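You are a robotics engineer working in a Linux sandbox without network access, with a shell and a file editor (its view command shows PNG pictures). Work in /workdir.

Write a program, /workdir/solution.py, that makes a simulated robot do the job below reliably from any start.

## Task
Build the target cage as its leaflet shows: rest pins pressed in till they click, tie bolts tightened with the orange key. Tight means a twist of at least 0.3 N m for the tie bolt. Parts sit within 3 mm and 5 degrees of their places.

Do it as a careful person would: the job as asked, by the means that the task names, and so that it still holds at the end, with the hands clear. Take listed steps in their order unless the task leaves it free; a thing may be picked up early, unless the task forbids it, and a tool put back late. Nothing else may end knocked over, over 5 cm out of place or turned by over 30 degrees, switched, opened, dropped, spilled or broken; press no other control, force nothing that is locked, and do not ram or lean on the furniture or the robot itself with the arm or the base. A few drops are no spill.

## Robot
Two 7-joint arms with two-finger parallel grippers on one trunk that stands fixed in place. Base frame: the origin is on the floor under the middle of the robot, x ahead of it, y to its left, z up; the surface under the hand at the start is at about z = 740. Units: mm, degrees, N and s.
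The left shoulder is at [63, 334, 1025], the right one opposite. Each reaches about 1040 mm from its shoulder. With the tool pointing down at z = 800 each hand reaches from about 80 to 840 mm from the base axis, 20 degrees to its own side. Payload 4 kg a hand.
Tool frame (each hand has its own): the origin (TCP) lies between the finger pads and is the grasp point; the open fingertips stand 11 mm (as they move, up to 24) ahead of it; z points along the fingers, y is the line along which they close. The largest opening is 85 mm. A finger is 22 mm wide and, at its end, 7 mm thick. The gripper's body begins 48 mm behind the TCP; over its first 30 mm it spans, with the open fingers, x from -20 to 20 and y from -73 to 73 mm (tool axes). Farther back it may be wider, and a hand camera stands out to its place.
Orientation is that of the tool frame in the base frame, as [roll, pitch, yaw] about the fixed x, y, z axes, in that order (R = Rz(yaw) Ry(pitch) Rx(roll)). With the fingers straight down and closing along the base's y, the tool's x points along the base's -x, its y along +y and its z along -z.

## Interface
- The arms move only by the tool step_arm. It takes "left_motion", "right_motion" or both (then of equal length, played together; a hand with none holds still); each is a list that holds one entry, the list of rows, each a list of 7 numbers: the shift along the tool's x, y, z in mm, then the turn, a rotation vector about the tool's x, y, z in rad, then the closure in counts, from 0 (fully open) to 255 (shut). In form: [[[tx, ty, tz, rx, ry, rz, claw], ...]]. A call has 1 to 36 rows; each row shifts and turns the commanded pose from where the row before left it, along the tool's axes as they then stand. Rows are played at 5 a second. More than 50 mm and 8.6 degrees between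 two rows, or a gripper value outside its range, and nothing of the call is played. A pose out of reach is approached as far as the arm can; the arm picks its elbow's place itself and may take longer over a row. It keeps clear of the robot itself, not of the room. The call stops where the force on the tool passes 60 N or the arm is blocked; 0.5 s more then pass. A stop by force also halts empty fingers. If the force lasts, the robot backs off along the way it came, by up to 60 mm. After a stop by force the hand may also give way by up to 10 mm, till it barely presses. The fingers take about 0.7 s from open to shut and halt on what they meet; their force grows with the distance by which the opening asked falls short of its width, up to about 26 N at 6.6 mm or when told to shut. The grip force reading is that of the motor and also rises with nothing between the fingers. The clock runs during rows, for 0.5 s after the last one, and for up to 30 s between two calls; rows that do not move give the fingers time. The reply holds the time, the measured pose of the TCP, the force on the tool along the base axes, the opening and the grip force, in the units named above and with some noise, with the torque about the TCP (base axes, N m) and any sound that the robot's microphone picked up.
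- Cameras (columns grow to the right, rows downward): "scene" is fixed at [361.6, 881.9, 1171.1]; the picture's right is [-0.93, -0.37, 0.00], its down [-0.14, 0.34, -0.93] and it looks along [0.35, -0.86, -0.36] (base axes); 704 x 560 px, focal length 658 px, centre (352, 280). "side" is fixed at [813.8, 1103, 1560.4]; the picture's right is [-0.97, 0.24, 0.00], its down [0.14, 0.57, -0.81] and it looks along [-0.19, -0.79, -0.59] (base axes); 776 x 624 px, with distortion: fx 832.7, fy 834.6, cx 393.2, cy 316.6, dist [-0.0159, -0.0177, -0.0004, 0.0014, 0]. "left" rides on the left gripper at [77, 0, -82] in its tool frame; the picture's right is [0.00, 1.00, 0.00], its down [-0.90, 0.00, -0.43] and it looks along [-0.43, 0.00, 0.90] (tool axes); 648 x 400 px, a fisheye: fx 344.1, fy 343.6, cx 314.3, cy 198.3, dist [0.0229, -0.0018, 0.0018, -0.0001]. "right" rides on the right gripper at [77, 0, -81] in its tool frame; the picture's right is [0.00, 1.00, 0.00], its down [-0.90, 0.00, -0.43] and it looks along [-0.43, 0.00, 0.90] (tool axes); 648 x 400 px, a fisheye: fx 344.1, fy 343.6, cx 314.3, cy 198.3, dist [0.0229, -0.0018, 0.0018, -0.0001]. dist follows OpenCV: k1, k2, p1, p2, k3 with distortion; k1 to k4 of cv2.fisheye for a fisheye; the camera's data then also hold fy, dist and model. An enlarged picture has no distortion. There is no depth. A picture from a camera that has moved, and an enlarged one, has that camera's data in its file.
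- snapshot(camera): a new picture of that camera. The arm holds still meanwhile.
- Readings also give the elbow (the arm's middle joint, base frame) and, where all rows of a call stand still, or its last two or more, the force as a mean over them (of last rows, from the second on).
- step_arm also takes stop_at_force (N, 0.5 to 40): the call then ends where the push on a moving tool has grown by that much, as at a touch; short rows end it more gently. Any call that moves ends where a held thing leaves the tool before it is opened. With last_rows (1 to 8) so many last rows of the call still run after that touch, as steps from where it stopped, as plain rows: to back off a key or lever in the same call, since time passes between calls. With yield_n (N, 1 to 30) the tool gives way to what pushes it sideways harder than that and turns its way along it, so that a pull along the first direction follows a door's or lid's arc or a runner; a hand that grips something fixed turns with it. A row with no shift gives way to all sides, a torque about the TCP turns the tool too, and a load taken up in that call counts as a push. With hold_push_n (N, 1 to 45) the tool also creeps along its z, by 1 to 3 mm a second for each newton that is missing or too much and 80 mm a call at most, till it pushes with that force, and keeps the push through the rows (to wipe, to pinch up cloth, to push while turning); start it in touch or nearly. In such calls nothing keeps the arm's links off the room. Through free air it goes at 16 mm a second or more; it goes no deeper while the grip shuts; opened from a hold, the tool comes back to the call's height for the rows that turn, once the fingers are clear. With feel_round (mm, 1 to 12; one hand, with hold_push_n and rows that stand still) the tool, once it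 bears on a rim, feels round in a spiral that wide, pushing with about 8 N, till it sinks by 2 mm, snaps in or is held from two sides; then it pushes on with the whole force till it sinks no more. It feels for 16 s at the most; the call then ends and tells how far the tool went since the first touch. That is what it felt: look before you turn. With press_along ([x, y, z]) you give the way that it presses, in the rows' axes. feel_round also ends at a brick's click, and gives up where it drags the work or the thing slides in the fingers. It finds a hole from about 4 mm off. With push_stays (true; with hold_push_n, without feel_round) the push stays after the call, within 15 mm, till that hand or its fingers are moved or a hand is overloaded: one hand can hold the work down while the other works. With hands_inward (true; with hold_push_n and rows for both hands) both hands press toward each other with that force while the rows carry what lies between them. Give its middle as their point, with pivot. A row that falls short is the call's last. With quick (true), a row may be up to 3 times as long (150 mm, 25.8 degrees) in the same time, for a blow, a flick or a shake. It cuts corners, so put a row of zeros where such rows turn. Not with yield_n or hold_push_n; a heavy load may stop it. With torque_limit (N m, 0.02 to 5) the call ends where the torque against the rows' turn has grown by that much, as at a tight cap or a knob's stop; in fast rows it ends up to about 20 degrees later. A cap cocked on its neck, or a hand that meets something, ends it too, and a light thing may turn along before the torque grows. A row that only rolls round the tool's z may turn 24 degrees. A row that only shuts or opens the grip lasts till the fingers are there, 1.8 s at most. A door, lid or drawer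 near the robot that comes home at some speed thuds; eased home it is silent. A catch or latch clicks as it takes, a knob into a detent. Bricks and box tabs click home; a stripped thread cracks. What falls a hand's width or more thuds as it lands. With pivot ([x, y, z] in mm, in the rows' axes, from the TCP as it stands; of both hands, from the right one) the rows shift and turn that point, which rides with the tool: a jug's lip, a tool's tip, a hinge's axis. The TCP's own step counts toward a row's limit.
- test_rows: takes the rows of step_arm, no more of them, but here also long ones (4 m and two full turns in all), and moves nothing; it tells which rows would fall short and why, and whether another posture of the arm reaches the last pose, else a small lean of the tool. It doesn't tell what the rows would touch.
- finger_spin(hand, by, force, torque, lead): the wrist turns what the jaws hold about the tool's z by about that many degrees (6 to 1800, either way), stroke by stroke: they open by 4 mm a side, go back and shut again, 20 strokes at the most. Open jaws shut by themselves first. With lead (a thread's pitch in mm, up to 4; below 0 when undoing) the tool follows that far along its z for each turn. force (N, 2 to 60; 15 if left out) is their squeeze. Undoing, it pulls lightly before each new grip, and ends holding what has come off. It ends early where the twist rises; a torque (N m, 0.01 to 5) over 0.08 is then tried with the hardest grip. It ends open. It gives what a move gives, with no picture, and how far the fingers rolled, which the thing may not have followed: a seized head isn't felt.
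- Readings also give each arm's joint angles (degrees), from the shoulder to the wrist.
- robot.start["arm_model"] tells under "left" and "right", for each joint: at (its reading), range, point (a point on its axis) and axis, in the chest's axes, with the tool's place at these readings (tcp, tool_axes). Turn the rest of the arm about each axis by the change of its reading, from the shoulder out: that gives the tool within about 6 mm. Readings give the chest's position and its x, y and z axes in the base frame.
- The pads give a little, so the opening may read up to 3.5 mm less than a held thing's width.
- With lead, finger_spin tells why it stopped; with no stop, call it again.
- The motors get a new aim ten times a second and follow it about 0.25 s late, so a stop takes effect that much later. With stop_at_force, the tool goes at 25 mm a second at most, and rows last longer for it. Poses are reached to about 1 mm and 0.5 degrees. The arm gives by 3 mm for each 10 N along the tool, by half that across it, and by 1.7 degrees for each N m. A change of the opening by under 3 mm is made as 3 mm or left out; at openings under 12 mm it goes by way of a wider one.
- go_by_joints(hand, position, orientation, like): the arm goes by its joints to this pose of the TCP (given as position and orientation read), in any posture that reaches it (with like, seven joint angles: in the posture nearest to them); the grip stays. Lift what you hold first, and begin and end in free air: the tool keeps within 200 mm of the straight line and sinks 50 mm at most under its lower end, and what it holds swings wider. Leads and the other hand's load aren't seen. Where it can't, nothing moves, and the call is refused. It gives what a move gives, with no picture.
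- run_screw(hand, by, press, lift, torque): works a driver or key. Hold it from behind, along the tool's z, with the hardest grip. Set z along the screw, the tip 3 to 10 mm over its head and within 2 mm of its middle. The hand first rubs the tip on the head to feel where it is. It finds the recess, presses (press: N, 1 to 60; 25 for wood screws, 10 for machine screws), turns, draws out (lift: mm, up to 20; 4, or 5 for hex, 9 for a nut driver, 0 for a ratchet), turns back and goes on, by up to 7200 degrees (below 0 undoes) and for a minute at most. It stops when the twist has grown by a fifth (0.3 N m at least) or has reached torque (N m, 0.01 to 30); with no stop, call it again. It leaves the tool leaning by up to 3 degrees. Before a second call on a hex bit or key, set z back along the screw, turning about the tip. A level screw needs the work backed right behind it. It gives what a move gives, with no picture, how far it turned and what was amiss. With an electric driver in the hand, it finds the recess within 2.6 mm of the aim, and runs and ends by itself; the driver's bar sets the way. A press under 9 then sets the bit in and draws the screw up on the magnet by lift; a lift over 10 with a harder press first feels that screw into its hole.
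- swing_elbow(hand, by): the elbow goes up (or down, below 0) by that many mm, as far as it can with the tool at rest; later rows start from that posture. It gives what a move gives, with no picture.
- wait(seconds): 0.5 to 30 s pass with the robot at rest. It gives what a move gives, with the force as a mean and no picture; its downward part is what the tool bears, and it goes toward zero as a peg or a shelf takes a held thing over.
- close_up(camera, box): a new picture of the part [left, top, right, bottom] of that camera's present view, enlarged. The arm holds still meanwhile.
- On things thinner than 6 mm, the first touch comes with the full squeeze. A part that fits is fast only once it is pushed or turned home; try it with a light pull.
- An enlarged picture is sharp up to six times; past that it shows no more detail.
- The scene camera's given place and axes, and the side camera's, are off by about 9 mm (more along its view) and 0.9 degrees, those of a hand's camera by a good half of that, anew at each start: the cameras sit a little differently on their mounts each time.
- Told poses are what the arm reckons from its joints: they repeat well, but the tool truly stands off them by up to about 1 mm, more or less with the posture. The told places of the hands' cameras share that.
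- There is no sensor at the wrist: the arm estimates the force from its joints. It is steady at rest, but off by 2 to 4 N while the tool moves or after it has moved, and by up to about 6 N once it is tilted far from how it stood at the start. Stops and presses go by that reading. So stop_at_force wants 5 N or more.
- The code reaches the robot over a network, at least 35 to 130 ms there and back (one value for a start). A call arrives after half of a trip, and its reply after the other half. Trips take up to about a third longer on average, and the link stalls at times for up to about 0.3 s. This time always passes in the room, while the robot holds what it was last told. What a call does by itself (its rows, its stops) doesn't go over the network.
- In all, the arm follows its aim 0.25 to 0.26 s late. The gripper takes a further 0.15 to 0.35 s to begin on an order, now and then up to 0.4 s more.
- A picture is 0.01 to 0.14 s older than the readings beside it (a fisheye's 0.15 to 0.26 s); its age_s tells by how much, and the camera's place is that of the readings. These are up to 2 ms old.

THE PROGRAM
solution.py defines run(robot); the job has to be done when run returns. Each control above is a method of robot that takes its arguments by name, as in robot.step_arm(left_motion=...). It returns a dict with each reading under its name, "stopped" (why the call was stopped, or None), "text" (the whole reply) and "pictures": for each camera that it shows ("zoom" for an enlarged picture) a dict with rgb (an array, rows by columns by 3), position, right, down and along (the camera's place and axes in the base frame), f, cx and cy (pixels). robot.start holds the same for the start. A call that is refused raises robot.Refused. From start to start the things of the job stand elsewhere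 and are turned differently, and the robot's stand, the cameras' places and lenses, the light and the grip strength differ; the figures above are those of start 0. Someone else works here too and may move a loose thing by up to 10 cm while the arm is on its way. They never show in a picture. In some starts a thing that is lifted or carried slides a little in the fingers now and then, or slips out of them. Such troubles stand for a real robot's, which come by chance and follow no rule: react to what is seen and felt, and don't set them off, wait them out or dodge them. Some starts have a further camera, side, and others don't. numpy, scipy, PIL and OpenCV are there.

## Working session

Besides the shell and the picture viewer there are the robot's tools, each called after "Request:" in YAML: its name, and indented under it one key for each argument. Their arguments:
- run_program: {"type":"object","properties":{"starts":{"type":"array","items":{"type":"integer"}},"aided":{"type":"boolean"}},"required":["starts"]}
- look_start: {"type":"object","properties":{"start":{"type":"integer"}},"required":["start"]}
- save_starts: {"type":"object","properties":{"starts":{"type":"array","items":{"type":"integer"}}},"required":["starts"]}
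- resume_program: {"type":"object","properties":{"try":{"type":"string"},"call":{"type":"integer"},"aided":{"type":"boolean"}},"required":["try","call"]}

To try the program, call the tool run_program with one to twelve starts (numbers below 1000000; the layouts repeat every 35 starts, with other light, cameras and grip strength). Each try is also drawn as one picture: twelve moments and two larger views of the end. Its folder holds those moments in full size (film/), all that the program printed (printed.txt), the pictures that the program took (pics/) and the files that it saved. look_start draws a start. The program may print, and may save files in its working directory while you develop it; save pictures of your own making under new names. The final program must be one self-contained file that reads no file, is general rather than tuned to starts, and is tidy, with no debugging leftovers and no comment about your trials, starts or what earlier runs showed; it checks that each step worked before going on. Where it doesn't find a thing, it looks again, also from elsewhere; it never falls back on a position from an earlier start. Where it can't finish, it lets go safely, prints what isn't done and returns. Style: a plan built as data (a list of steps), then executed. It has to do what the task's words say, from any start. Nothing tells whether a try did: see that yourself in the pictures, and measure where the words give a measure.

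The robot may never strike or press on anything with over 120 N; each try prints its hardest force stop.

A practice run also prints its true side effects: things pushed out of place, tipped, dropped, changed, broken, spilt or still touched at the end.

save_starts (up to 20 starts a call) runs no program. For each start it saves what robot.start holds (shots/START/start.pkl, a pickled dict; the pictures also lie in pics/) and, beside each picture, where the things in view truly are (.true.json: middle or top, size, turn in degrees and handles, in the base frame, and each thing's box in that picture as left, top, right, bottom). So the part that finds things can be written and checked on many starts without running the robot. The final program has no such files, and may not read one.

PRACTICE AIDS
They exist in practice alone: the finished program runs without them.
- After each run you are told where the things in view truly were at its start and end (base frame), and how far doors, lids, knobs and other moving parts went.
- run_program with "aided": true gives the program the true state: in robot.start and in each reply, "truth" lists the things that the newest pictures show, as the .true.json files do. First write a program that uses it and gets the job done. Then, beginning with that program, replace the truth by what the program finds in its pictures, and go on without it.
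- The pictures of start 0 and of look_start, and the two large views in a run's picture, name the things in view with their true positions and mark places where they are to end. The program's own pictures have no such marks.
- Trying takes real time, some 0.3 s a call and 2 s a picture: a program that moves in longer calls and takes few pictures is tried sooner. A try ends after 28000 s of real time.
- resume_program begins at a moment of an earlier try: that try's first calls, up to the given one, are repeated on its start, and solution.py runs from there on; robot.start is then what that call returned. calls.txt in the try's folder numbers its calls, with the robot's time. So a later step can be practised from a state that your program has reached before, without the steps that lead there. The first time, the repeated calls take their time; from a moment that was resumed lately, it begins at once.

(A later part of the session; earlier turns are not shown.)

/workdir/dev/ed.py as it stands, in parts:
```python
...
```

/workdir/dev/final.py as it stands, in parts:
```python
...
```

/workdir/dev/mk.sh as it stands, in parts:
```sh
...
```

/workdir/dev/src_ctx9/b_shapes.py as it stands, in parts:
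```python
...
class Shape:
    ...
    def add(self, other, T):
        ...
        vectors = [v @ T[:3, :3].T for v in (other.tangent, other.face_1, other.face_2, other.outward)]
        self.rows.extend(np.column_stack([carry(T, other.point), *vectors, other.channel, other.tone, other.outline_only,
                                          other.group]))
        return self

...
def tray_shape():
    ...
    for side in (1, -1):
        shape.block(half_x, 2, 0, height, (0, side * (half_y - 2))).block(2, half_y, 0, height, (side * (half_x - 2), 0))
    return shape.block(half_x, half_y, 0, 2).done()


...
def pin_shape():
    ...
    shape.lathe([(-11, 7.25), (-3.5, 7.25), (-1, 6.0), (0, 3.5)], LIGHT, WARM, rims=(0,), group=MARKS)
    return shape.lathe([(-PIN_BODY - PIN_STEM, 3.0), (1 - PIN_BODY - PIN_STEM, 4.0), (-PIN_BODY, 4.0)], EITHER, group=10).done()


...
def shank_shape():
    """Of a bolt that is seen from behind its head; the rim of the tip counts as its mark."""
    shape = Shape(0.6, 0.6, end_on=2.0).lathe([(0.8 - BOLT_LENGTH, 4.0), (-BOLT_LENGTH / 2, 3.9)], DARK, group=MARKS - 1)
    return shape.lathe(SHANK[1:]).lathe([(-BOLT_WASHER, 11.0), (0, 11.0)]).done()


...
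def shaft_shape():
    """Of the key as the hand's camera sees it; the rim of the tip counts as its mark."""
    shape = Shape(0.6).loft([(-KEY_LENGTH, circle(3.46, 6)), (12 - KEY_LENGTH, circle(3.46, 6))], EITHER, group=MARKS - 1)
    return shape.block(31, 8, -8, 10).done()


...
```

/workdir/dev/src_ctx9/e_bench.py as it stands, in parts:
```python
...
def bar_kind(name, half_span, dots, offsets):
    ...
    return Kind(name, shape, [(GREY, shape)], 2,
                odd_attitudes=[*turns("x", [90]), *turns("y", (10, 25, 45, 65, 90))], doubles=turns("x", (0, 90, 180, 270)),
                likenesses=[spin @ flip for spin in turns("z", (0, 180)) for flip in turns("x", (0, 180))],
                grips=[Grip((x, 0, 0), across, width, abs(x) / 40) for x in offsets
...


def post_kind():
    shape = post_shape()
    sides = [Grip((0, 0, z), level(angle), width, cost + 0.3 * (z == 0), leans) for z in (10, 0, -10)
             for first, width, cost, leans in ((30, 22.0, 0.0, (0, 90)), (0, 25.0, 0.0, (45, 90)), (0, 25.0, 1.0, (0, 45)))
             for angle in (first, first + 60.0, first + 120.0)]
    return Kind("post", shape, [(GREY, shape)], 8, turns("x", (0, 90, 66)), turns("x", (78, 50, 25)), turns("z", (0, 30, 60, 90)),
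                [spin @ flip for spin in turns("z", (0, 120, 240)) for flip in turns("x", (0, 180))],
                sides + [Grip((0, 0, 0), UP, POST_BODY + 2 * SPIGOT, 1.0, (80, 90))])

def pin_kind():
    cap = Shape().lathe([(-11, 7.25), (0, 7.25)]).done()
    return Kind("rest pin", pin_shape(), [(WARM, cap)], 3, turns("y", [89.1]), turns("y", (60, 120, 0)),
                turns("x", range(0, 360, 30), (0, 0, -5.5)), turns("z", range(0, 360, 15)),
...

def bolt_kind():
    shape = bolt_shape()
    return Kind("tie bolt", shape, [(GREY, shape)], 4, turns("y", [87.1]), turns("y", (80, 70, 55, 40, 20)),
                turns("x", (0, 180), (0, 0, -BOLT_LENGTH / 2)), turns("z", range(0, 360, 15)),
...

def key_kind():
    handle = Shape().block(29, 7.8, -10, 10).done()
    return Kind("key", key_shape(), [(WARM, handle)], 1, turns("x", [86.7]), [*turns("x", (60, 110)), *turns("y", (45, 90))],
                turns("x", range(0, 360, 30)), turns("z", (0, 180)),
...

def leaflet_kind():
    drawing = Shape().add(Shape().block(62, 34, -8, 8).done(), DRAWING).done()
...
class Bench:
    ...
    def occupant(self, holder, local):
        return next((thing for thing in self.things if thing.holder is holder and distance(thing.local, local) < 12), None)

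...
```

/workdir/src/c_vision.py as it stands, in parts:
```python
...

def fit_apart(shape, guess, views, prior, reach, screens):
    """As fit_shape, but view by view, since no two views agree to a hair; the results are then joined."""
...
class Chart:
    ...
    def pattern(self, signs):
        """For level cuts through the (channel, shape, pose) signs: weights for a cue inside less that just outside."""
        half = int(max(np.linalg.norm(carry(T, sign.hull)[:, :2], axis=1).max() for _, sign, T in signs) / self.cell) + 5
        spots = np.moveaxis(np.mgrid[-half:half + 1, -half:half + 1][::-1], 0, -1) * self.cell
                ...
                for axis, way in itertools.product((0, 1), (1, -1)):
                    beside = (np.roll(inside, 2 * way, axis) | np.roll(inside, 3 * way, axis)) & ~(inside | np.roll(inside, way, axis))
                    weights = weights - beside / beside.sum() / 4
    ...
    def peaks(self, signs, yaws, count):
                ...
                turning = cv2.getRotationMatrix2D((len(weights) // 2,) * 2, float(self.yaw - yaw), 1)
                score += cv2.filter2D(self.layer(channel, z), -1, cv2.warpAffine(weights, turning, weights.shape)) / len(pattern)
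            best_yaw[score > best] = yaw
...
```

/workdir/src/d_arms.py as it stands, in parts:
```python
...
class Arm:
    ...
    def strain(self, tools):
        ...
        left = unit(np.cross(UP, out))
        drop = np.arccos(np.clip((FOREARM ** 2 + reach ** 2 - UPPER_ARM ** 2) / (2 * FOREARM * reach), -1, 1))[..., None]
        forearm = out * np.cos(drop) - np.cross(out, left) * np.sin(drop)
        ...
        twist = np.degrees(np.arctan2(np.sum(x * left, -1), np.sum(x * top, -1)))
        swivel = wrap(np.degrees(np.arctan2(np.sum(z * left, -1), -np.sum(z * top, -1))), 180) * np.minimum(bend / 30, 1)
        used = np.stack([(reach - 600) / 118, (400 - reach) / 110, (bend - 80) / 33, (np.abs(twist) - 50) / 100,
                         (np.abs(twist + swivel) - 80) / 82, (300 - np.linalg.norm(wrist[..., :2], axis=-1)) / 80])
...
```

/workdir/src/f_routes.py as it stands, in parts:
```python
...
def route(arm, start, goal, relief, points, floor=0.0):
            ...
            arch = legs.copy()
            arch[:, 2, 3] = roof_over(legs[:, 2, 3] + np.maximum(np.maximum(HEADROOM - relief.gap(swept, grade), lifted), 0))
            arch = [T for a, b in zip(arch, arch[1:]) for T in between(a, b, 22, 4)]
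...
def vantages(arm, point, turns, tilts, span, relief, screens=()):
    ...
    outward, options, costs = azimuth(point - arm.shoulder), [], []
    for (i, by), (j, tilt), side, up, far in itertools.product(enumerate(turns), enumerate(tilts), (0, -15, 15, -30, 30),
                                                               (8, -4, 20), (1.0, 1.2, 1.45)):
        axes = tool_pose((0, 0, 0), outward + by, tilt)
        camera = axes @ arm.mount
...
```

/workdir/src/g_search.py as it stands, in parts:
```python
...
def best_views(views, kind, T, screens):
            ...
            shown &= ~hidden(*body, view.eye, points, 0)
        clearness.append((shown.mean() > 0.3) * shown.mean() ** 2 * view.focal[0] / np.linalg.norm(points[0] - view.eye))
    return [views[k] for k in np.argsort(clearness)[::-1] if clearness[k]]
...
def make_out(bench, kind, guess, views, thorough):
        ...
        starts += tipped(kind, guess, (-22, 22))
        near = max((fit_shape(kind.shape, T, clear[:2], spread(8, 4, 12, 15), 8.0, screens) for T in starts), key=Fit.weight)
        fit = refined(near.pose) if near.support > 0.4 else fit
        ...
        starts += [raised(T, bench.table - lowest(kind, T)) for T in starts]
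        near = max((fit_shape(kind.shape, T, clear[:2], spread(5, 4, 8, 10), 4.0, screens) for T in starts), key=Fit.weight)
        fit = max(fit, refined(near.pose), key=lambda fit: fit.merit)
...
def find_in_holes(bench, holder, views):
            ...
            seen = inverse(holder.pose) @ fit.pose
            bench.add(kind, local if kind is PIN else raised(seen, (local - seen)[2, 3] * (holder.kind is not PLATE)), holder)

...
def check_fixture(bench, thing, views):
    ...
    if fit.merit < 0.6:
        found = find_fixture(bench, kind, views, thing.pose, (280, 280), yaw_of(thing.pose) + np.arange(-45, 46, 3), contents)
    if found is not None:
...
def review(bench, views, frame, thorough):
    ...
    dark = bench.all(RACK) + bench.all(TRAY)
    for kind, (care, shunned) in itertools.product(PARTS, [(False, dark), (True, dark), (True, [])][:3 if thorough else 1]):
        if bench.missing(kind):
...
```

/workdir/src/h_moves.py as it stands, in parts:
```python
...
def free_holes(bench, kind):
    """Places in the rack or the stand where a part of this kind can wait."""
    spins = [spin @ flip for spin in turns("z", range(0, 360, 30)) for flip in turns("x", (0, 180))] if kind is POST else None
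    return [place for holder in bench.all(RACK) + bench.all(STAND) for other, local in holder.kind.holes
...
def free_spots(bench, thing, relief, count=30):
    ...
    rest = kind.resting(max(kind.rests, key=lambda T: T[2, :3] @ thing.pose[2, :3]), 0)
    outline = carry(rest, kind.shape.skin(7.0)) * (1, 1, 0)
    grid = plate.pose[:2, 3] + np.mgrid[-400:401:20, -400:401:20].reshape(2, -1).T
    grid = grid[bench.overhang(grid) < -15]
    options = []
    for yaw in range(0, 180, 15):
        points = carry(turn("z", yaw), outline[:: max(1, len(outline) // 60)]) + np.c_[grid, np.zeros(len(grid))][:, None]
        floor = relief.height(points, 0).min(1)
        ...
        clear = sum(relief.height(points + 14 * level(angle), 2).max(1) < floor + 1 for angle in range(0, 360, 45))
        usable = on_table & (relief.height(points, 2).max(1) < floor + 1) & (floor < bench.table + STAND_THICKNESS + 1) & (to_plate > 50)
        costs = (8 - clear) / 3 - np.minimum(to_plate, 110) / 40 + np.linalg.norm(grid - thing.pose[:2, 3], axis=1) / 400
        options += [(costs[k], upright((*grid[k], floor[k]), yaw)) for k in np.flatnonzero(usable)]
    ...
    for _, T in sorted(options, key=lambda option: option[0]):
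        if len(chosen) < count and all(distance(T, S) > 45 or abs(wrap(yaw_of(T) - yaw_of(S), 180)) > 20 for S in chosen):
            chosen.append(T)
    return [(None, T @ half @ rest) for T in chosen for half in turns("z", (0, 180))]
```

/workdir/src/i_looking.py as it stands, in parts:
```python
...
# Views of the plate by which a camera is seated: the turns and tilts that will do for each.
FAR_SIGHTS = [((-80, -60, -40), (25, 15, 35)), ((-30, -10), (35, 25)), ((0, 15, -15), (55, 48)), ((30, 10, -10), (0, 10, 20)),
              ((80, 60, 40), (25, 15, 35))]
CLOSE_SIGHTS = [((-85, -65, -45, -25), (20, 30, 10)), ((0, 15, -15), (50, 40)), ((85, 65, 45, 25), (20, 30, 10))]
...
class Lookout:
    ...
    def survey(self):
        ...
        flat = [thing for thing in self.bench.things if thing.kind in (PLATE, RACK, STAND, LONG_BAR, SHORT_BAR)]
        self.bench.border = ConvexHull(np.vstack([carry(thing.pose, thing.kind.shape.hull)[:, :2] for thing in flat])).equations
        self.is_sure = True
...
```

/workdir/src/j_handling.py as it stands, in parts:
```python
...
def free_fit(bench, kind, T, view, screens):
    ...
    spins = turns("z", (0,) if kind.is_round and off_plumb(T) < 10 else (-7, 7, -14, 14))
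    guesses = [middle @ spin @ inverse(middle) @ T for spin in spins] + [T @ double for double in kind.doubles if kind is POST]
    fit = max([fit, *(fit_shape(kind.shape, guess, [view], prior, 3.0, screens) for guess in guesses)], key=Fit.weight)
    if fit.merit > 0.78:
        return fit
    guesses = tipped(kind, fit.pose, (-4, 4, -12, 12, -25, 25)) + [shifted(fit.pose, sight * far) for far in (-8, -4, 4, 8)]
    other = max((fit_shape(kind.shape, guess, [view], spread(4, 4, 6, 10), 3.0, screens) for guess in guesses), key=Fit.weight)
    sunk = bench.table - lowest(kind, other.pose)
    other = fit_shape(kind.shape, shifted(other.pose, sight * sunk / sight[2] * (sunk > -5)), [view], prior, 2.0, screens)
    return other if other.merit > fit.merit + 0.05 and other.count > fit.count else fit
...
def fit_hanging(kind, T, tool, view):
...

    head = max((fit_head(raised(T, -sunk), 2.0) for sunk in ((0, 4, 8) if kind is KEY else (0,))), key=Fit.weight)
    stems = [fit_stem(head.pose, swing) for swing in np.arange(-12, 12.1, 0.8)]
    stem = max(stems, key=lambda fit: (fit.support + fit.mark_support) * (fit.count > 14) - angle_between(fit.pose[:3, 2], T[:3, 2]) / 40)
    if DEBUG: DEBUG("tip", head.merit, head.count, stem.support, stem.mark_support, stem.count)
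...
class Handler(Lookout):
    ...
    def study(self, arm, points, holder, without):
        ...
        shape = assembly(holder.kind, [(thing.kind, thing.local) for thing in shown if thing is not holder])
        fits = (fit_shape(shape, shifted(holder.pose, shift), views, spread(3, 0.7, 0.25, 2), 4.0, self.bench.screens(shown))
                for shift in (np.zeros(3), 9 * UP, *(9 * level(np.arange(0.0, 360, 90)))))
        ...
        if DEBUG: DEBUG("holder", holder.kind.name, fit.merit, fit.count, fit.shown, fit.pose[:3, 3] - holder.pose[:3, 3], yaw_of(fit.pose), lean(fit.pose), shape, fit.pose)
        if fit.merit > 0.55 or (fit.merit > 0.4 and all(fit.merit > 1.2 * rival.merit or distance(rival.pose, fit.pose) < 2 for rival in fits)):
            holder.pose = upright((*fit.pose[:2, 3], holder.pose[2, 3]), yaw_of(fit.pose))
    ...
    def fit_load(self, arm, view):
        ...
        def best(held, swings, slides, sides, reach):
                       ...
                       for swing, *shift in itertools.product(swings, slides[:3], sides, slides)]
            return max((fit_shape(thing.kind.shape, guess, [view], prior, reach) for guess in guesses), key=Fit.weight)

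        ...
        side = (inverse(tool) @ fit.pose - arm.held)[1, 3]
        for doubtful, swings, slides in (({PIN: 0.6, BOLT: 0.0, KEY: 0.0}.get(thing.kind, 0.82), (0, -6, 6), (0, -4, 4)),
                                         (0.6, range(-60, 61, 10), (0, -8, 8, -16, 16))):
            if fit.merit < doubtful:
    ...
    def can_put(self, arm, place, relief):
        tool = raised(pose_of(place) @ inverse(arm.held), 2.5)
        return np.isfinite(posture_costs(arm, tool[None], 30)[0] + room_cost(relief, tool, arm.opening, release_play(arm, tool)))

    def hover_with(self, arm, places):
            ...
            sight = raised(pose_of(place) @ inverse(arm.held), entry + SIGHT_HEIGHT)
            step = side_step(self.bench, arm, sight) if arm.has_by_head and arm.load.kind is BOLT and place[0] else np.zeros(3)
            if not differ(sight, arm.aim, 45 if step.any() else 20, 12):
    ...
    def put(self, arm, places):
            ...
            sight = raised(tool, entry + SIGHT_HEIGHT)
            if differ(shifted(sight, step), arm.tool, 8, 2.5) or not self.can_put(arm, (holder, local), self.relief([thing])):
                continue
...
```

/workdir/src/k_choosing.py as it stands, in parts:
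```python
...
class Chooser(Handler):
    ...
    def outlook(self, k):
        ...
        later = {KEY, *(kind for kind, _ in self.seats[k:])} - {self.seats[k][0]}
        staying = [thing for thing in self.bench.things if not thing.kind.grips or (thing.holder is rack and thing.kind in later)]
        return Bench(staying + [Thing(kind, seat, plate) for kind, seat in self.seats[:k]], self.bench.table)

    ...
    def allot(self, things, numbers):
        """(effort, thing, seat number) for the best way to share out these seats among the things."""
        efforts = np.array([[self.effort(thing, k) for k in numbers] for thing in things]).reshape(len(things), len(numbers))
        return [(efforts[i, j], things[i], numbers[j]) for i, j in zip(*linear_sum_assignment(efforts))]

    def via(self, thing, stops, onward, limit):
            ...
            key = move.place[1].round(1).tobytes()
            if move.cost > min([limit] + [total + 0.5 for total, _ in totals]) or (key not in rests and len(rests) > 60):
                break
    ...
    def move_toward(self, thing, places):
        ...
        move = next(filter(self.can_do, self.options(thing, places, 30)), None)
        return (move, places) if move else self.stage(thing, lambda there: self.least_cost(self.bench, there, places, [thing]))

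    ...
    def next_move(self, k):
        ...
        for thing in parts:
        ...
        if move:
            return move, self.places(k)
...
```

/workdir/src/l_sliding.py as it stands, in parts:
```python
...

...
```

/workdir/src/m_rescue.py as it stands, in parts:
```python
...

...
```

```bash
cd /workdir/dev; cat > p.py <<'EOF'
from ed import *
sub('b_shapes','''        self.rows.extend(np.column_stack([carry(T, other.point), *vectors, other.channel, other.tone, other.outline_only,
                                          other.group]))''','''        labels = other.channel, other.tone, other.outline_only, other.group
        self.rows.extend(np.column_stack([carry(T, other.point), *vectors, *labels]))''')
sub('b_shapes','''        shape.block(half_x, 2, 0, height, (0, side * (half_y - 2))).block(2, half_y, 0, height, (side * (half_x - 2), 0))''','''        shape.block(half_x, 2, 0, height, (0, side * (half_y - 2)))
        shape.block(2, half_y, 0, height, (side * (half_x - 2), 0))''')
sub('b_shapes','''    return shape.lathe([(-PIN_BODY - PIN_STEM, 3.0), (1 - PIN_BODY - PIN_STEM, 4.0), (-PIN_BODY, 4.0)], EITHER, group=10).done()''','''    shape.lathe([(-PIN_BODY - PIN_STEM, 3.0), (1 - PIN_BODY - PIN_STEM, 4.0), (-PIN_BODY, 4.0)], EITHER, group=10)
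    return shape.done()''')
sub('b_shapes','''    shape = Shape(0.6, 0.6, end_on=2.0).lathe(''','''    shape = Shape(0.6, 0.6, end_on=2.0)
    shape.lathe(''')
sub('b_shapes','''    shape = Shape(0.6).loft([(-KEY_LENGTH''','''    shape = Shape(0.6)
    shape.loft([(-KEY_LENGTH''')
sub('c_vision','''        half = int(max(np.linalg.norm(carry(T, sign.hull)[:, :2], axis=1).max() for _, sign, T in signs) / self.cell) + 5''','''        radius = max(np.linalg.norm(carry(T, sign.hull)[:, :2], axis=1).max() for _, sign, T in signs)
        half = int(radius / self.cell) + 5''')
sub('c_vision','''                    beside = (np.roll(inside, 2 * way, axis) | np.roll(inside, 3 * way, axis)) & ~(inside | np.roll(inside, way, axis))''','''                    near, farther, farthest = (np.roll(inside, cells * way, axis) for cells in (1, 2, 3))
                    beside = (farther | farthest) & ~(inside | near)''')
sub('c_vision','''                score += cv2.filter2D(self.layer(channel, z), -1, cv2.warpAffine(weights, turning, weights.shape)) / len(pattern)''','''                turned = cv2.warpAffine(weights, turning, weights.shape)
                score += cv2.filter2D(self.layer(channel, z), -1, turned) / len(pattern)''')
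sub('d_arms','''        drop = np.arccos(np.clip((FOREARM ** 2 + reach ** 2 - UPPER_ARM ** 2) / (2 * FOREARM * reach), -1, 1))[..., None]''','''        cosine = (FOREARM ** 2 + reach ** 2 - UPPER_ARM ** 2) / (2 * FOREARM * reach)
        drop = np.arccos(np.clip(cosine, -1, 1))[..., None]''')
sub('d_arms','''        swivel = wrap(np.degrees(np.arctan2(np.sum(z * left, -1), -np.sum(z * top, -1))), 180) * np.minimum(bend / 30, 1)''','''        swivel = wrap(np.degrees(np.arctan2(np.sum(z * left, -1), -np.sum(z * top, -1))), 180)
        swivel = swivel * np.minimum(bend / 30, 1)''')
sub('e_bench','''    sides = [Grip((0, 0, z), level(angle), width, cost + 0.3 * (z == 0), leans) for z in (10, 0, -10)
             for first, width, cost, leans in ((30, 22.0, 0.0, (0, 90)), (0, 25.0, 0.0, (45, 90)), (0, 25.0, 1.0, (0, 45)))
             for angle in (first, first + 60.0, first + 120.0)]
    return Kind("post", shape, [(GREY, shape)], 8, turns("x", (0, 90, 66)), turns("x", (78, 50, 25)), turns("z", (0, 30, 60, 90)),
                [spin @ flip for spin in turns("z", (0, 120, 240)) for flip in turns("x", (0, 180))],
                sides + [Grip((0, 0, 0), UP, POST_BODY + 2 * SPIGOT, 1.0, (80, 90))])''','''    flats_and_corners = (30, 22.0, 0.0, (0, 90)), (0, 25.0, 0.0, (45, 90)), (0, 25.0, 1.0, (0, 45))
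    sides = [Grip((0, 0, z), level(angle), width, cost + 0.3 * (z == 0), leans) for z in (10, 0, -10)
             for first, width, cost, leans in flats_and_corners for angle in (first, first + 60.0, first + 120.0)]
    return Kind("post", shape, [(GREY, shape)], 8,
                attitudes=turns("x", (0, 90, 66)),
                odd_attitudes=turns("x", (78, 50, 25)),
                doubles=turns("z", (0, 30, 60, 90)),
                likenesses=[spin @ flip for spin in turns("z", (0, 120, 240)) for flip in turns("x", (0, 180))],
                grips=sides + [Grip((0, 0, 0), UP, POST_BODY + 2 * SPIGOT, 1.0, (80, 90))])''')
sub('e_bench','''(10, 25, 45, 65, 90))], doubles=turns''','''(10, 25, 45, 65, 90))],
                doubles=turns''')
cut('e_bench','''    return Kind("rest pin"''','def bolt_kind','''    by_ends = Grip((0, 0, -(PIN_BODY + PIN_STEM) / 2), UP, PIN_BODY + PIN_STEM, 1.5, (80, 90))
    return Kind("rest pin", pin_shape(), [(WARM, cap)], 3,
                attitudes=turns("y", [89.1]),
                odd_attitudes=turns("y", (60, 120, 0)),
                doubles=turns("x", range(0, 360, 30), (0, 0, -5.5)),
                likenesses=turns("z", range(0, 360, 15)),
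                grips=[*round_grips(-10, 14.5), *round_grips(-24, 13.8, cost=1.0, leans=(20, 90)), by_ends])


''')
cut('e_bench','''    return Kind("tie bolt"''','def key_kind','''    by_shank = [grip for z in (-35, -60, -90, -125) for grip in round_grips(z, 7.7, cost=0.6 - z / 90, leans=(8, 90))]
    return Kind("tie bolt", shape, [(GREY, shape)], 4,
                attitudes=turns("y", [87.1]),
                odd_attitudes=turns("y", (80, 70, 55, 40, 20)),
                doubles=turns("x", (0, 180), (0, 0, -BOLT_LENGTH / 2)),
                likenesses=turns("z", range(0, 360, 15)),
                grips=round_grips(-2, 13.0, leans=(0, 15), headroom=5.3) + by_shank,
                least_points=300)


''')
cut('e_bench','''    return Kind("key"''','def leaflet_kind','''    standing_grip = Grip((0, 0, -8), level(90.0), 15.7, leans=(0, 20))
    by_ends = Grip((0, 0, 0), level(0.0), 59.6, 1.0, (20, 90))
    by_wings = [Grip((x, 0, 0), across, width, 1.5, (20, 90))
                for x in (-19, 19) for across, width in ((UP, 20), (level(90.0), 16))]
    by_shaft = [grip for z in (-28, -50, -72) for grip in round_grips(z, 6.4, cost=2.0, leans=(20, 90))]
    return Kind("key", key_shape(), [(WARM, handle)], 1,
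                attitudes=turns("x", [86.7]),
                odd_attitudes=[*turns("x", (60, 110)), *turns("y", (45, 90))],
                doubles=turns("x", range(0, 360, 30)),
                likenesses=turns("z", (0, 180)),
                grips=[standing_grip, by_ends, *by_wings, *by_shaft])


''')
sub('e_bench','''        return next((thing for thing in self.things if thing.holder is holder and distance(thing.local, local) < 12), None)''','''        inside = (thing for thing in self.things if thing.holder is holder)
        return next((thing for thing in inside if distance(thing.local, local) < 12), None)'''.replace('inside','inmates'))
sub('f_routes','''            arch[:, 2, 3] = roof_over(legs[:, 2, 3] + np.maximum(np.maximum(HEADROOM - relief.gap(swept, grade), lifted), 0))''','''            rise = np.maximum(np.maximum(HEADROOM - relief.gap(swept, grade), lifted), 0)
            arch[:, 2, 3] = roof_over(legs[:, 2, 3] + rise)''')
cut('f_routes','''    for (i, by), (j, tilt), side, up, far in''','''        axes = tool_pose((0, 0, 0), outward''','''    ways = itertools.product(enumerate(turns), enumerate(tilts), (0, -15, 15, -30, 30), (8, -4, 20), (1.0, 1.2, 1.45))
    for (i, by), (j, tilt), side, up, far in ways:
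''')
sub('g_search','''        clearness.append((shown.mean() > 0.3) * shown.mean() ** 2 * view.focal[0] / np.linalg.norm(points[0] - view.eye))''','''        share = shown.mean()
        clearness.append((share > 0.3) * share ** 2 * view.focal[0] / np.linalg.norm(points[0] - view.eye))''')
sub('g_search','''        near = max((fit_shape(kind.shape, T, clear[:2], spread(8, 4, 12, 15), 8.0, screens) for T in starts), key=Fit.weight)''','''        near = best_fit(kind.shape, starts, clear[:2], spread(8, 4, 12, 15), 8.0, screens)''')
sub('g_search','''        near = max((fit_shape(kind.shape, T, clear[:2], spread(5, 4, 8, 10), 4.0, screens) for T in starts), key=Fit.weight)''','''        near = best_fit(kind.shape, starts, clear[:2], spread(5, 4, 8, 10), 4.0, screens)''')
sub('c_vision','''def fit_apart(''','''def best_fit(shape, guesses, views, prior, reach, screens=()):
    return max((fit_shape(shape, guess, views, prior, reach, screens) for guess in guesses), key=Fit.weight)


def fit_apart(''')
sub('j_handling','''    other = max((fit_shape(kind.shape, guess, [view], spread(4, 4, 6, 10), 3.0, screens) for guess in guesses), key=Fit.weight)''','''    other = best_fit(kind.shape, guesses, [view], spread(4, 4, 6, 10), 3.0, screens)''')
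sub('j_handling','''            return max((fit_shape(thing.kind.shape, guess, [view], prior, reach) for guess in guesses), key=Fit.weight)''','''            return best_fit(thing.kind.shape, guesses, [view], prior, reach)''')
sub('j_handling','''    fit = max([fit, *(fit_shape(kind.shape, guess, [view], prior, 3.0, screens) for guess in guesses)], key=Fit.weight)''','''    fit = max(fit, best_fit(kind.shape, guesses, [view], prior, 3.0, screens), key=Fit.weight)''')
sub('g_search','''            bench.add(kind, local if kind is PIN else raised(seen, (local - seen)[2, 3] * (holder.kind is not PLATE)), holder)''','''            to_floor = (local - seen)[2, 3] * (holder.kind is not PLATE)
            bench.add(kind, local if kind is PIN else raised(seen, to_floor), holder)''')
sub('g_search','''        found = find_fixture(bench, kind, views, thing.pose, (280, 280), yaw_of(thing.pose) + np.arange(-45, 46, 3), contents)''','''        yaws = yaw_of(thing.pose) + np.arange(-45, 46, 3)
        found = find_fixture(bench, kind, views, thing.pose, (280, 280), yaws, contents)''')
sub('g_search','''    for kind, (care, shunned) in itertools.product(PARTS, [(False, dark), (True, dark), (True, [])][:3 if thorough else 1]):''','''    passes = [(False, dark), (True, dark), (True, [])] if thorough else [(False, dark)]
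    for kind, (care, shunned) in itertools.product(PARTS, passes):''')
sub('h_moves','''    spins = [spin @ flip for spin in turns("z", range(0, 360, 30)) for flip in turns("x", (0, 180))] if kind is POST else None''','''    spins = [spin @ flip for spin in turns("z", range(0, 360, 30)) for flip in turns("x", (0, 180)) if kind is POST]''')
sub('h_moves','''    outline = carry(rest, kind.shape.skin(7.0)) * (1, 1, 0)
''','''    outline = carry(rest, kind.shape.skin(7.0)) * (1, 1, 0)
    outline = outline[::max(1, len(outline) // 60)]
''')
sub('h_moves','''outline[:: max(1, len(outline) // 60)]) +''','''outline) +''')
sub('h_moves','''        usable = on_table & (relief.height(points, 2).max(1) < floor + 1) & (floor < bench.table + STAND_THICKNESS + 1) & (to_plate > 50)
        costs = (8 - clear) / 3 - np.minimum(to_plate, 110) / 40 + np.linalg.norm(grid - thing.pose[:2, 3], axis=1) / 400''','''        flat = (relief.height(points, 2).max(1) < floor + 1) & (floor < bench.table + STAND_THICKNESS + 1)
        usable, far = on_table & flat & (to_plate > 50), np.linalg.norm(grid - thing.pose[:2, 3], axis=1)
        costs = (8 - clear) / 3 - np.minimum(to_plate, 110) / 40 + far / 400''')
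sub('h_moves','''        if len(chosen) < count and all(distance(T, S) > 45 or abs(wrap(yaw_of(T) - yaw_of(S), 180)) > 20 for S in chosen):
            chosen.append(T)''','''        is_new = (distance(T, S) > 45 or abs(wrap(yaw_of(T) - yaw_of(S), 180)) > 20 for S in chosen)
        if len(chosen) < count and all(is_new):
            chosen.append(T)''')
sub('i_looking','''FAR_SIGHTS = [((-80, -60, -40), (25, 15, 35)), ((-30, -10), (35, 25)), ((0, 15, -15), (55, 48)), ((30, 10, -10), (0, 10, 20)),
              ((80''','''FAR_SIGHTS = [((-80, -60, -40), (25, 15, 35)), ((-30, -10), (35, 25)), ((0, 15, -15), (55, 48)),
              ((30, 10, -10), (0, 10, 20)), ((80''')
sub('i_looking','''        self.bench.border = ConvexHull(np.vstack([carry(thing.pose, thing.kind.shape.hull)[:, :2] for thing in flat])).equations''','''        footprints = np.vstack([carry(thing.pose, thing.kind.shape.hull)[:, :2] for thing in flat])
        self.bench.border = ConvexHull(footprints).equations''')
sub('j_handling','''    guesses = [middle @ spin @ inverse(middle) @ T for spin in spins] + [T @ double''','''    guesses = [middle @ spin @ inverse(middle) @ T for spin in spins]
    guesses += [T @ double''')
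sub('j_handling','''(-4, 4, -12, 12, -25, 25)) + [shifted''','''(-4, 4, -12, 12, -25, 25))
    guesses += [shifted''')
sub('j_handling','''    other = fit_shape(kind.shape, shifted(other.pose, sight * sunk / sight[2] * (sunk > -5)), [view], prior, 2.0, screens)''','''    on_table = shifted(other.pose, sight * sunk / sight[2] * (sunk > -5))
    other = fit_shape(kind.shape, on_table, [view], prior, 2.0, screens)''')
sub('j_handling','''    stems = [fit_stem(head.pose, swing) for swing in np.arange(-12, 12.1, 0.8)]
    stem = max(stems, key=lambda fit: (fit.support + fit.mark_support) * (fit.count > 14) - angle_between(fit.pose[:3, 2], T[:3, 2]) / 40)''','''    stem = max((fit_stem(head.pose, swing) for swing in np.arange(-12, 12.1, 0.8)), key=stem_merit)''')
sub('j_handling','''    head = max((fit_head(raised''','''    def stem_merit(fit):
        return (fit.support + fit.mark_support) * (fit.count > 14) - angle_between(fit.pose[:3, 2], T[:3, 2]) / 40

    head = max((fit_head(raised''')
sub('j_handling','''        fits = (fit_shape(shape, shifted(holder.pose, shift), views, spread(3, 0.7, 0.25, 2), 4.0, self.bench.screens(shown))''','''        prior, screens = spread(3, 0.7, 0.25, 2), self.bench.screens(shown)
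        fits = (fit_shape(shape, shifted(holder.pose, shift), views, prior, 4.0, screens)''')
sub('j_handling','''        if fit.merit > 0.55 or (fit.merit > 0.4 and all(fit.merit > 1.2 * rival.merit or distance(rival.pose, fit.pose) < 2 for rival in fits)):''','''        wins = (fit.merit > 1.2 * rival.merit or distance(rival.pose, fit.pose) < 2 for rival in fits)
        if fit.merit > 0.55 or (fit.merit > 0.4 and all(wins)):''')
sub('j_handling','''        for doubtful, swings, slides in (({PIN: 0.6, BOLT: 0.0, KEY: 0.0}.get(thing.kind, 0.82), (0, -6, 6), (0, -4, 4)),
                                         (0.6, range(-60, 61, 10), (0, -8, 8, -16, 16))):''','''        near_search = {PIN: 0.6, BOLT: 0.0, KEY: 0.0}.get(thing.kind, 0.82), (0, -6, 6), (0, -4, 4)
        wide_search = 0.6, range(-60, 61, 10), (0, -8, 8, -16, 16)
        for doubtful, swings, slides in (near_search, wide_search):''')
sub('j_handling','''        return np.isfinite(posture_costs(arm, tool[None], 30)[0] + room_cost(relief, tool, arm.opening, release_play(arm, tool)))''','''        room = room_cost(relief, tool, arm.opening, release_play(arm, tool))
        return np.isfinite(posture_costs(arm, tool[None], 30)[0] + room)''')
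sub('j_handling','''            step = side_step(self.bench, arm, sight) if arm.has_by_head and arm.load.kind is BOLT and place[0] else np.zeros(3)''','''            aims_tip = arm.has_by_head and arm.load.kind is BOLT and place[0]
            step = side_step(self.bench, arm, sight) if aims_tip else np.zeros(3)''')
sub('j_handling','''            if differ(shifted(sight, step), arm.tool, 8, 2.5) or not self.can_put(arm, (holder, local), self.relief([thing])):''','''            is_far_off = differ(shifted(sight, step), arm.tool, 8, 2.5)
            if is_far_off or not self.can_put(arm, (holder, local), self.relief([thing])):''')
sub('k_choosing','''        staying = [thing for thing in self.bench.things if not thing.kind.grips or (''','''        staying = [thing for thing in self.bench.things
                   if not thing.kind.grips or (''')
sub('k_choosing','''for thing in things]).reshape(len(things), len(numbers))''','''for thing in things])
        efforts = efforts.reshape(len(things), len(numbers))''')
sub('k_choosing','''            if move.cost > min([limit] + [total + 0.5 for total, _ in totals]) or (key not in rests and len(rests) > 60):''','''            bound = min([limit] + [total + 0.5 for total, _ in totals])
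            if move.cost > bound or (key not in rests and len(rests) > 60):''')
sub('k_choosing','''        return (move, places) if move else self.stage(thing, lambda there: self.least_cost(self.bench, there, places, [thing]))''','''        if move:
            return move, places
        return self.stage(thing, lambda there: self.least_cost(self.bench, there, places, [thing]))''')
sub('k_choosing','''            rest = sum(entry[0] for entry in self.allot([other for other in parts if other is not thing], due[kind][1:]))''','''            others = [other for other in parts if other is not thing]
            rest = sum(entry[0] for entry in self.allot(others, due[kind][1:]))''')
sub('l_sliding','''                room = room_cost(relief, take, hold.grip.width, TAKE_PLAY) + 3 * hold.grip.cost + np.linalg.norm(handle.local[:2, 3]) / 22''','''                off_middle = 3 * hold.grip.cost + np.linalg.norm(handle.local[:2, 3]) / 22
                room = room_cost(relief, take, hold.grip.width, TAKE_PLAY) + off_middle''')
cut('l_sliding','''                    options += [Move(cost + room''','''        for move in sorted(''','''                    options += [Move(cost + room + posture_costs(arm, steps @ take, 50).max(), arm, handle, hold,
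                                     take, None, steps[-1] @ take, hold.grip.width + TAKE_PLAY)
                                for arm, cost in self.arm_costs()]
''')
sub('l_sliding','''            hover, onward = hover_over(move.thing.kind, move.thing.pose, move.take), [*(steps @ move.take), raised(move.put, 50)]''','''            hover = hover_over(move.thing.kind, move.thing.pose, move.take)
            onward = [*(steps @ move.take), raised(move.put, 50)]''')
sub('l_sliding','''                tools = np.array([tool for hold, tool, _ in ways_to_take(kind, self.bench.the(PLATE).pose @ seat)
                                  if hold.grip.cost < 1.5 and room_cost(relief, tool, hold.grip.width, RELEASE_PLAY) < np.inf])
                tools = np.array([pose(shift) for shift in shifts])[:, None] @ tools''','''                tools = [tool for hold, tool, _ in ways_to_take(kind, self.bench.the(PLATE).pose @ seat)
                         if hold.grip.cost < 1.5 and room_cost(relief, tool, hold.grip.width, RELEASE_PLAY) < np.inf]
                tools = np.array([pose(shift) for shift in shifts])[:, None] @ np.array(tools)''')
sub('l_sliding','''        return any(thing.kind is not PIN for thing in self.bench.cage()) or np.isfinite(''','''        is_built_on = any(thing.kind is not PIN for thing in self.bench.cage())
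        return is_built_on or np.isfinite(''')
sub('m_rescue','''                found += [Move(cost + more + posture_costs(arm, np.array([first, last]), 60).max(), arm, thing, None, first, None, last, SHUT)
                          for arm, more in arms]''','''                found += [Move(cost + more + posture_costs(arm, np.array([first, last]), 60).max(),
                               arm, thing, None, first, None, last, SHUT) for arm, more in arms]''')
sub('m_rescue','''            if bite > 3 and whole.gap(carry(first, hand), 0) > 0 and relief.gap(place_points(sweep(first, last), hand), 0).min() > 0:''','''            starts_clear = bite > 3 and whole.gap(carry(first, hand), 0) > 0
            if starts_clear and relief.gap(place_points(sweep(first, last), hand), 0).min() > 0:''')
sub('m_rescue','''        fit = free_fit(self.bench, thing.kind, thing.pose, move.arm.look(around(thing.kind, thing.pose)), self.bench.screens([thing]))''','''        view = move.arm.look(around(thing.kind, thing.pose))
        fit = free_fit(self.bench, thing.kind, thing.pose, view, self.bench.screens([thing]))''')
sub('m_rescue','''        shifts = np.array([np.zeros(3), *(length * level(angle) for length in range(40, 200, 20) for angle in np.arange(0.0, 360, 15))])''','''        shifts = np.vstack([np.zeros(3), *(length * level(np.arange(0.0, 360, 15)) for length in range(40, 200, 20))])''')
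sub('m_rescue','''        return thing.hemmed_in and any(self.clear_away(part, points) for part in parts if not any(rests_on(other, part) for other in cage))''','''        on_top = (part for part in parts if not any(rests_on(other, part) for other in cage))
        return thing.hemmed_in and any(self.clear_away(part, points) for part in on_top)''')
sub('m_rescue','''        points = np.vstack([carry(thing.pose, thing.kind.shape.hull[::4]) for thing in things] + [pose_of(places[0])[:3, 3]])''','''        outlines = [carry(thing.pose, thing.kind.shape.hull[::4]) for thing in things]
        points = np.vstack([*outlines, pose_of(places[0])[:3, 3]])''')
sub('n_fitting','''            if self.clear_away(stray, self.bench.the(PLATE).pose[None, :3, 3]) or''','''            middle = self.bench.the(PLATE).pose[None, :3, 3]
            if self.clear_away(stray, middle) or''')
sub('n_fitting','''        tops = place_points(goals, np.array([other.local[:3, 3] for other in [bolt, *self.bench.all(BOLT)] if not other.tight]))''','''        slack = np.array([other.local[:3, 3] for other in [bolt, *self.bench.all(BOLT)] if not other.tight])
        tops = place_points(goals, slack)''')
sub('n_fitting','''        fit = fit_shape(BOLT.shape, seen @ bolt.local, views[:1], spread(1.5, 0.7, 0.5, 5), 3.0, self.bench.screens([bolt]))''','''        prior, screens = spread(1.5, 0.7, 0.5, 5), self.bench.screens([bolt])
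        fit = fit_shape(BOLT.shape, seen @ bolt.local, views[:1], prior, 3.0, screens)''')
EOF
python3 p.py && python3 wrap.py w | grep -v '^$'; grep -n "def places_at" -A3 ../src/h_moves.py
```

```text
            self.rows.append(np.r_[a + s * (b - a), unit(b - a), face_1, face_2, outward,
                                   channel, tone, outline_only, group])
                self.edge(ring[k], ring[(k + 1) % sides], a, b, unit(a + b), channel,
                          tone, i not in rims, group + 1 + i)
        self.radii = np.array([np.linalg.norm(c - middle, axis=1).max()
                               for c, middle in zip(self.corners, self.middles)])
    finest = max(3.0 if rough else shape.play,
                 1.2 * np.mean([np.linalg.norm(v.eye - T[:3, 3]) / v.focal[0] for v in views]))
    blocking = [[body for body in [*screens, *view.screens] if passes_near(*body, view.eye, outline, 15).any()]
                for view in views]
        found = [match_edges(shape, T, view, index, width, rough)
                 for view, index in zip(views, indices) if len(index) > 5]
                coarse = np.dstack([view.project(points),
                                    1e5 / np.sum((points - view.eye) ** 2, -1)]).astype(np.float32)
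                cue, seen = (cv2.remap(image, fine[..., 0], fine[..., 1], cv2.INTER_LINEAR)
                             for image in (view.cues[channel], mask))
        return [attitude @ likeness for attitude in self.attitudes if abs(wrap(lean(attitude), 90)) < 5
                for likeness in self.likenesses]
            holes=[(KEY, upright((0, 0, KEY_LENGTH - RACK_DEPTH), 90)),
                   *((PIN, pose((*h, PIN_BODY))) for h in RACK_PINS),
    half_way = tool_pose((start[:3, 3] + goal[:3, 3]) / 2, (first + last) / 2,
                         (tool_angles(start)[1] + tool_angles(goal)[1]) / 2)
        if fit.merit > SURE and fit.count > kind.least_points and sunk < 4 and \
                not overlaps(kind, fit.pose, bench.things):
            if other is kind and bench.occupant(holder, local) is None
            for place in places_at(holder, kind, local, spins)]
            ways = [between(arm.aim, low) + between(low, shifted(arm.aim, UP * height + inward * pull))
                    for pull in (0, 80, 160)]
        for arms, point, (_, _, by, tilt) in sorted(zip(orders, points, spots),
                                                    key=lambda job: job[0][0] is not self.active):
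            keepers = [thing for thing in self.bench.all(RACK) + self.bench.all(STAND)
                       if self.lacking()[0] in dict(thing.kind.holes)]
FEELERS = [np.zeros(3), np.zeros(3), *(1.2 * level(np.array([0, 180, 90, 270]))),
           *(2.2 * level(np.array([45, 225, 135, 315])))]
    return np.vstack([carry(T, kind.shape.hull[::3]) + margin * np.array(way)
                      for way in itertools.product((1, -1), repeat=3)])
        clutter = sum(hidden(*body, eye + step, ground + step, 0).mean()
                      for body in bench.screens([arm.load, bench.the(PLATE)]))
            home, high = (fit_shape(kind.shape, raised(seen @ local, z), views[:1], prior, 3.5, screens)
                          for z in (0, SPIGOT))
        due = {other: [j for j in range(k, len(self.seats)) if self.seats[j][0] is other]
               for other, _ in self.seats[k:]}
        goals = [shifted(self.home, level(angle) * length) for length in (0, 4, 8, 12)
                 for angle in np.arange(0.0, 360, 45)]
    least = {grip: min(slopes[other] for other in slopes if other.point == grip.point and other.width == grip.width)
             for grip in slopes}
    awkward = np.array([hold.grip.cost + abs(abs(hold.way) - 90) / 15 + abs(hold.shift) / 10 + 4 * slopes[hold.grip]
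                        for hold, _ in ways])
    costs = np.array([cost + awkward + posture_costs(arm, np.array([tool for _, tool in ways]), 60)
                      for arm, cost in arms])
        for act, options in ((self.snatch, snatches(bench, arms, thing, draws)),
                             (self.shove, shoves(bench, arms, thing))):
            arm.glide([raised(rolled(arm, middle + 2 * (-1) ** (k // 2)), 0.5 * k + 0.1 * max(k - 10, 0) ** 2)
                       for k in range(18)])
169:def places_at(holder, kind, local, spins=None):
170-    return [(holder, local @ likeness) for likeness in spins or kind.likenesses]
171-
172-
```

```bash
cd /workdir; python3 dev/final.py /tmp/f.py; python3 dev/unused.py; awk 'length>120' /tmp/f.py | wc -l; time dev/mk.sh 0 2>&1 | tail -40
```

```text
['run']
attrs set()
0
020_start15 ok moves 21 slides [[-141, -51, 0], [141, 51, 0]] ['slide', 'slide'] worst 1.9 cpu 13 slowest 4
020_start17 ok moves 22 slides [[-132, 28, 0], [132, -28, 0]] ['slide', 'slide'] worst 1.8 cpu 17 slowest 4
020_start18 ok moves 21 slides [[-132, -28, 0], [132, 28, 0]] ['slide', 'slide'] worst 1.9 cpu 14 slowest 3
020_start20 ok moves 20 slides [[-141, -51, 0], [141, 51, 0]] ['slide', 'slide'] worst 2.2 cpu 13 slowest 3
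Traceback (most recent call last):
  File "/workdir/dev/mock.py", line 84, in <module>
    ims=[plan_view(mock(d,'first',loud=int(sys.argv[1])),sc=0.75) for d in sys.argv[2:]]
                   ~~~~^^^^^^^^^^^^^^^^^^^^^^^^^^^^^^^^^
  File "/workdir/dev/mock.py", line 70, in mock
    step.moves_left-=1; t1=time.process_time(); step.advance(); slow=max(slow,time.process_time()-t1)
                                                ~~~~~~~~~~~~^^
  File "/tmp/_all.py", line 2854, in install
    self.get_at([thing for thing in self.bench.loose() if thing.kind is kind], places)
    ~~~~~~~~~~~^^^^^^^^^^^^^^^^^^^^^^^^^^^^^^^^^^^^^^^^^^^^^^^^^^^^^^^^^^^^^^^^^^^^^^^
  File "/tmp/_all.py", line 2805, in get_at
    if not any(remedy(thing) for remedy, subjects in remedies for thing in subjects):
           ~~~^^^^^^^^^^^^^^^^^^^^^^^^^^^^^^^^^^^^^^^^^^^^^^^^^^^^^^^^^^^^^^^^^^^^^^
  File "/tmp/_all.py", line 2805, in <genexpr>
    if not any(remedy(thing) for remedy, subjects in remedies for thing in subjects):
               ~~~~~~^^^^^^^
  File "/tmp/_all.py", line 2746, in dislodge
    act(move)
    ~~~^^^^^^
  File "/workdir/dev/mock.py", line 32, in snatch
    Fitter.snatch(s,move); s.bench.things.append(th); s.is_sure=True
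    ~~~~~~~~~~~~~^^^^^^^^
  File "/tmp/_all.py", line 2715, in snatch
    self.go_down_to(move)
    ~~~~~~~~~~~~~~~^^^^^^
  File "/tmp/_all.py", line 2705, in go_down_to
    fit = free_fit(self.bench, thing.kind, thing.pose, view, self.bench.screens([thing]))
  File "/tmp/_all.py", line 2003, in free_fit
    fit = max((fit_shape(kind.shape, T, [view], prior, reach, screens) for reach in (3.0, 7.0)), key=Fit.weight)
  File "/tmp/_all.py", line 2003, in <genexpr>
    fit = max((fit_shape(kind.shape, T, [view], prior, reach, screens) for reach in (3.0, 7.0)), key=Fit.weight)
               ~~~~~~~~~^^^^^^^^^^^^^^^^^^^^^^^^^^^^^^^^^^^^^^^^^^^^^^
  File "/tmp/_all.py", line 584, in fit_shape
    1.2 * np.mean([np.linalg.norm(v.eye - T[:3, 3]) / v.focal[0] for v in views]))
                                  ^^^^^
AttributeError: 'NoneType' object has no attribute 'eye'
real	2m49.847s
user	4m34.721s
sys	0m1.758s
```

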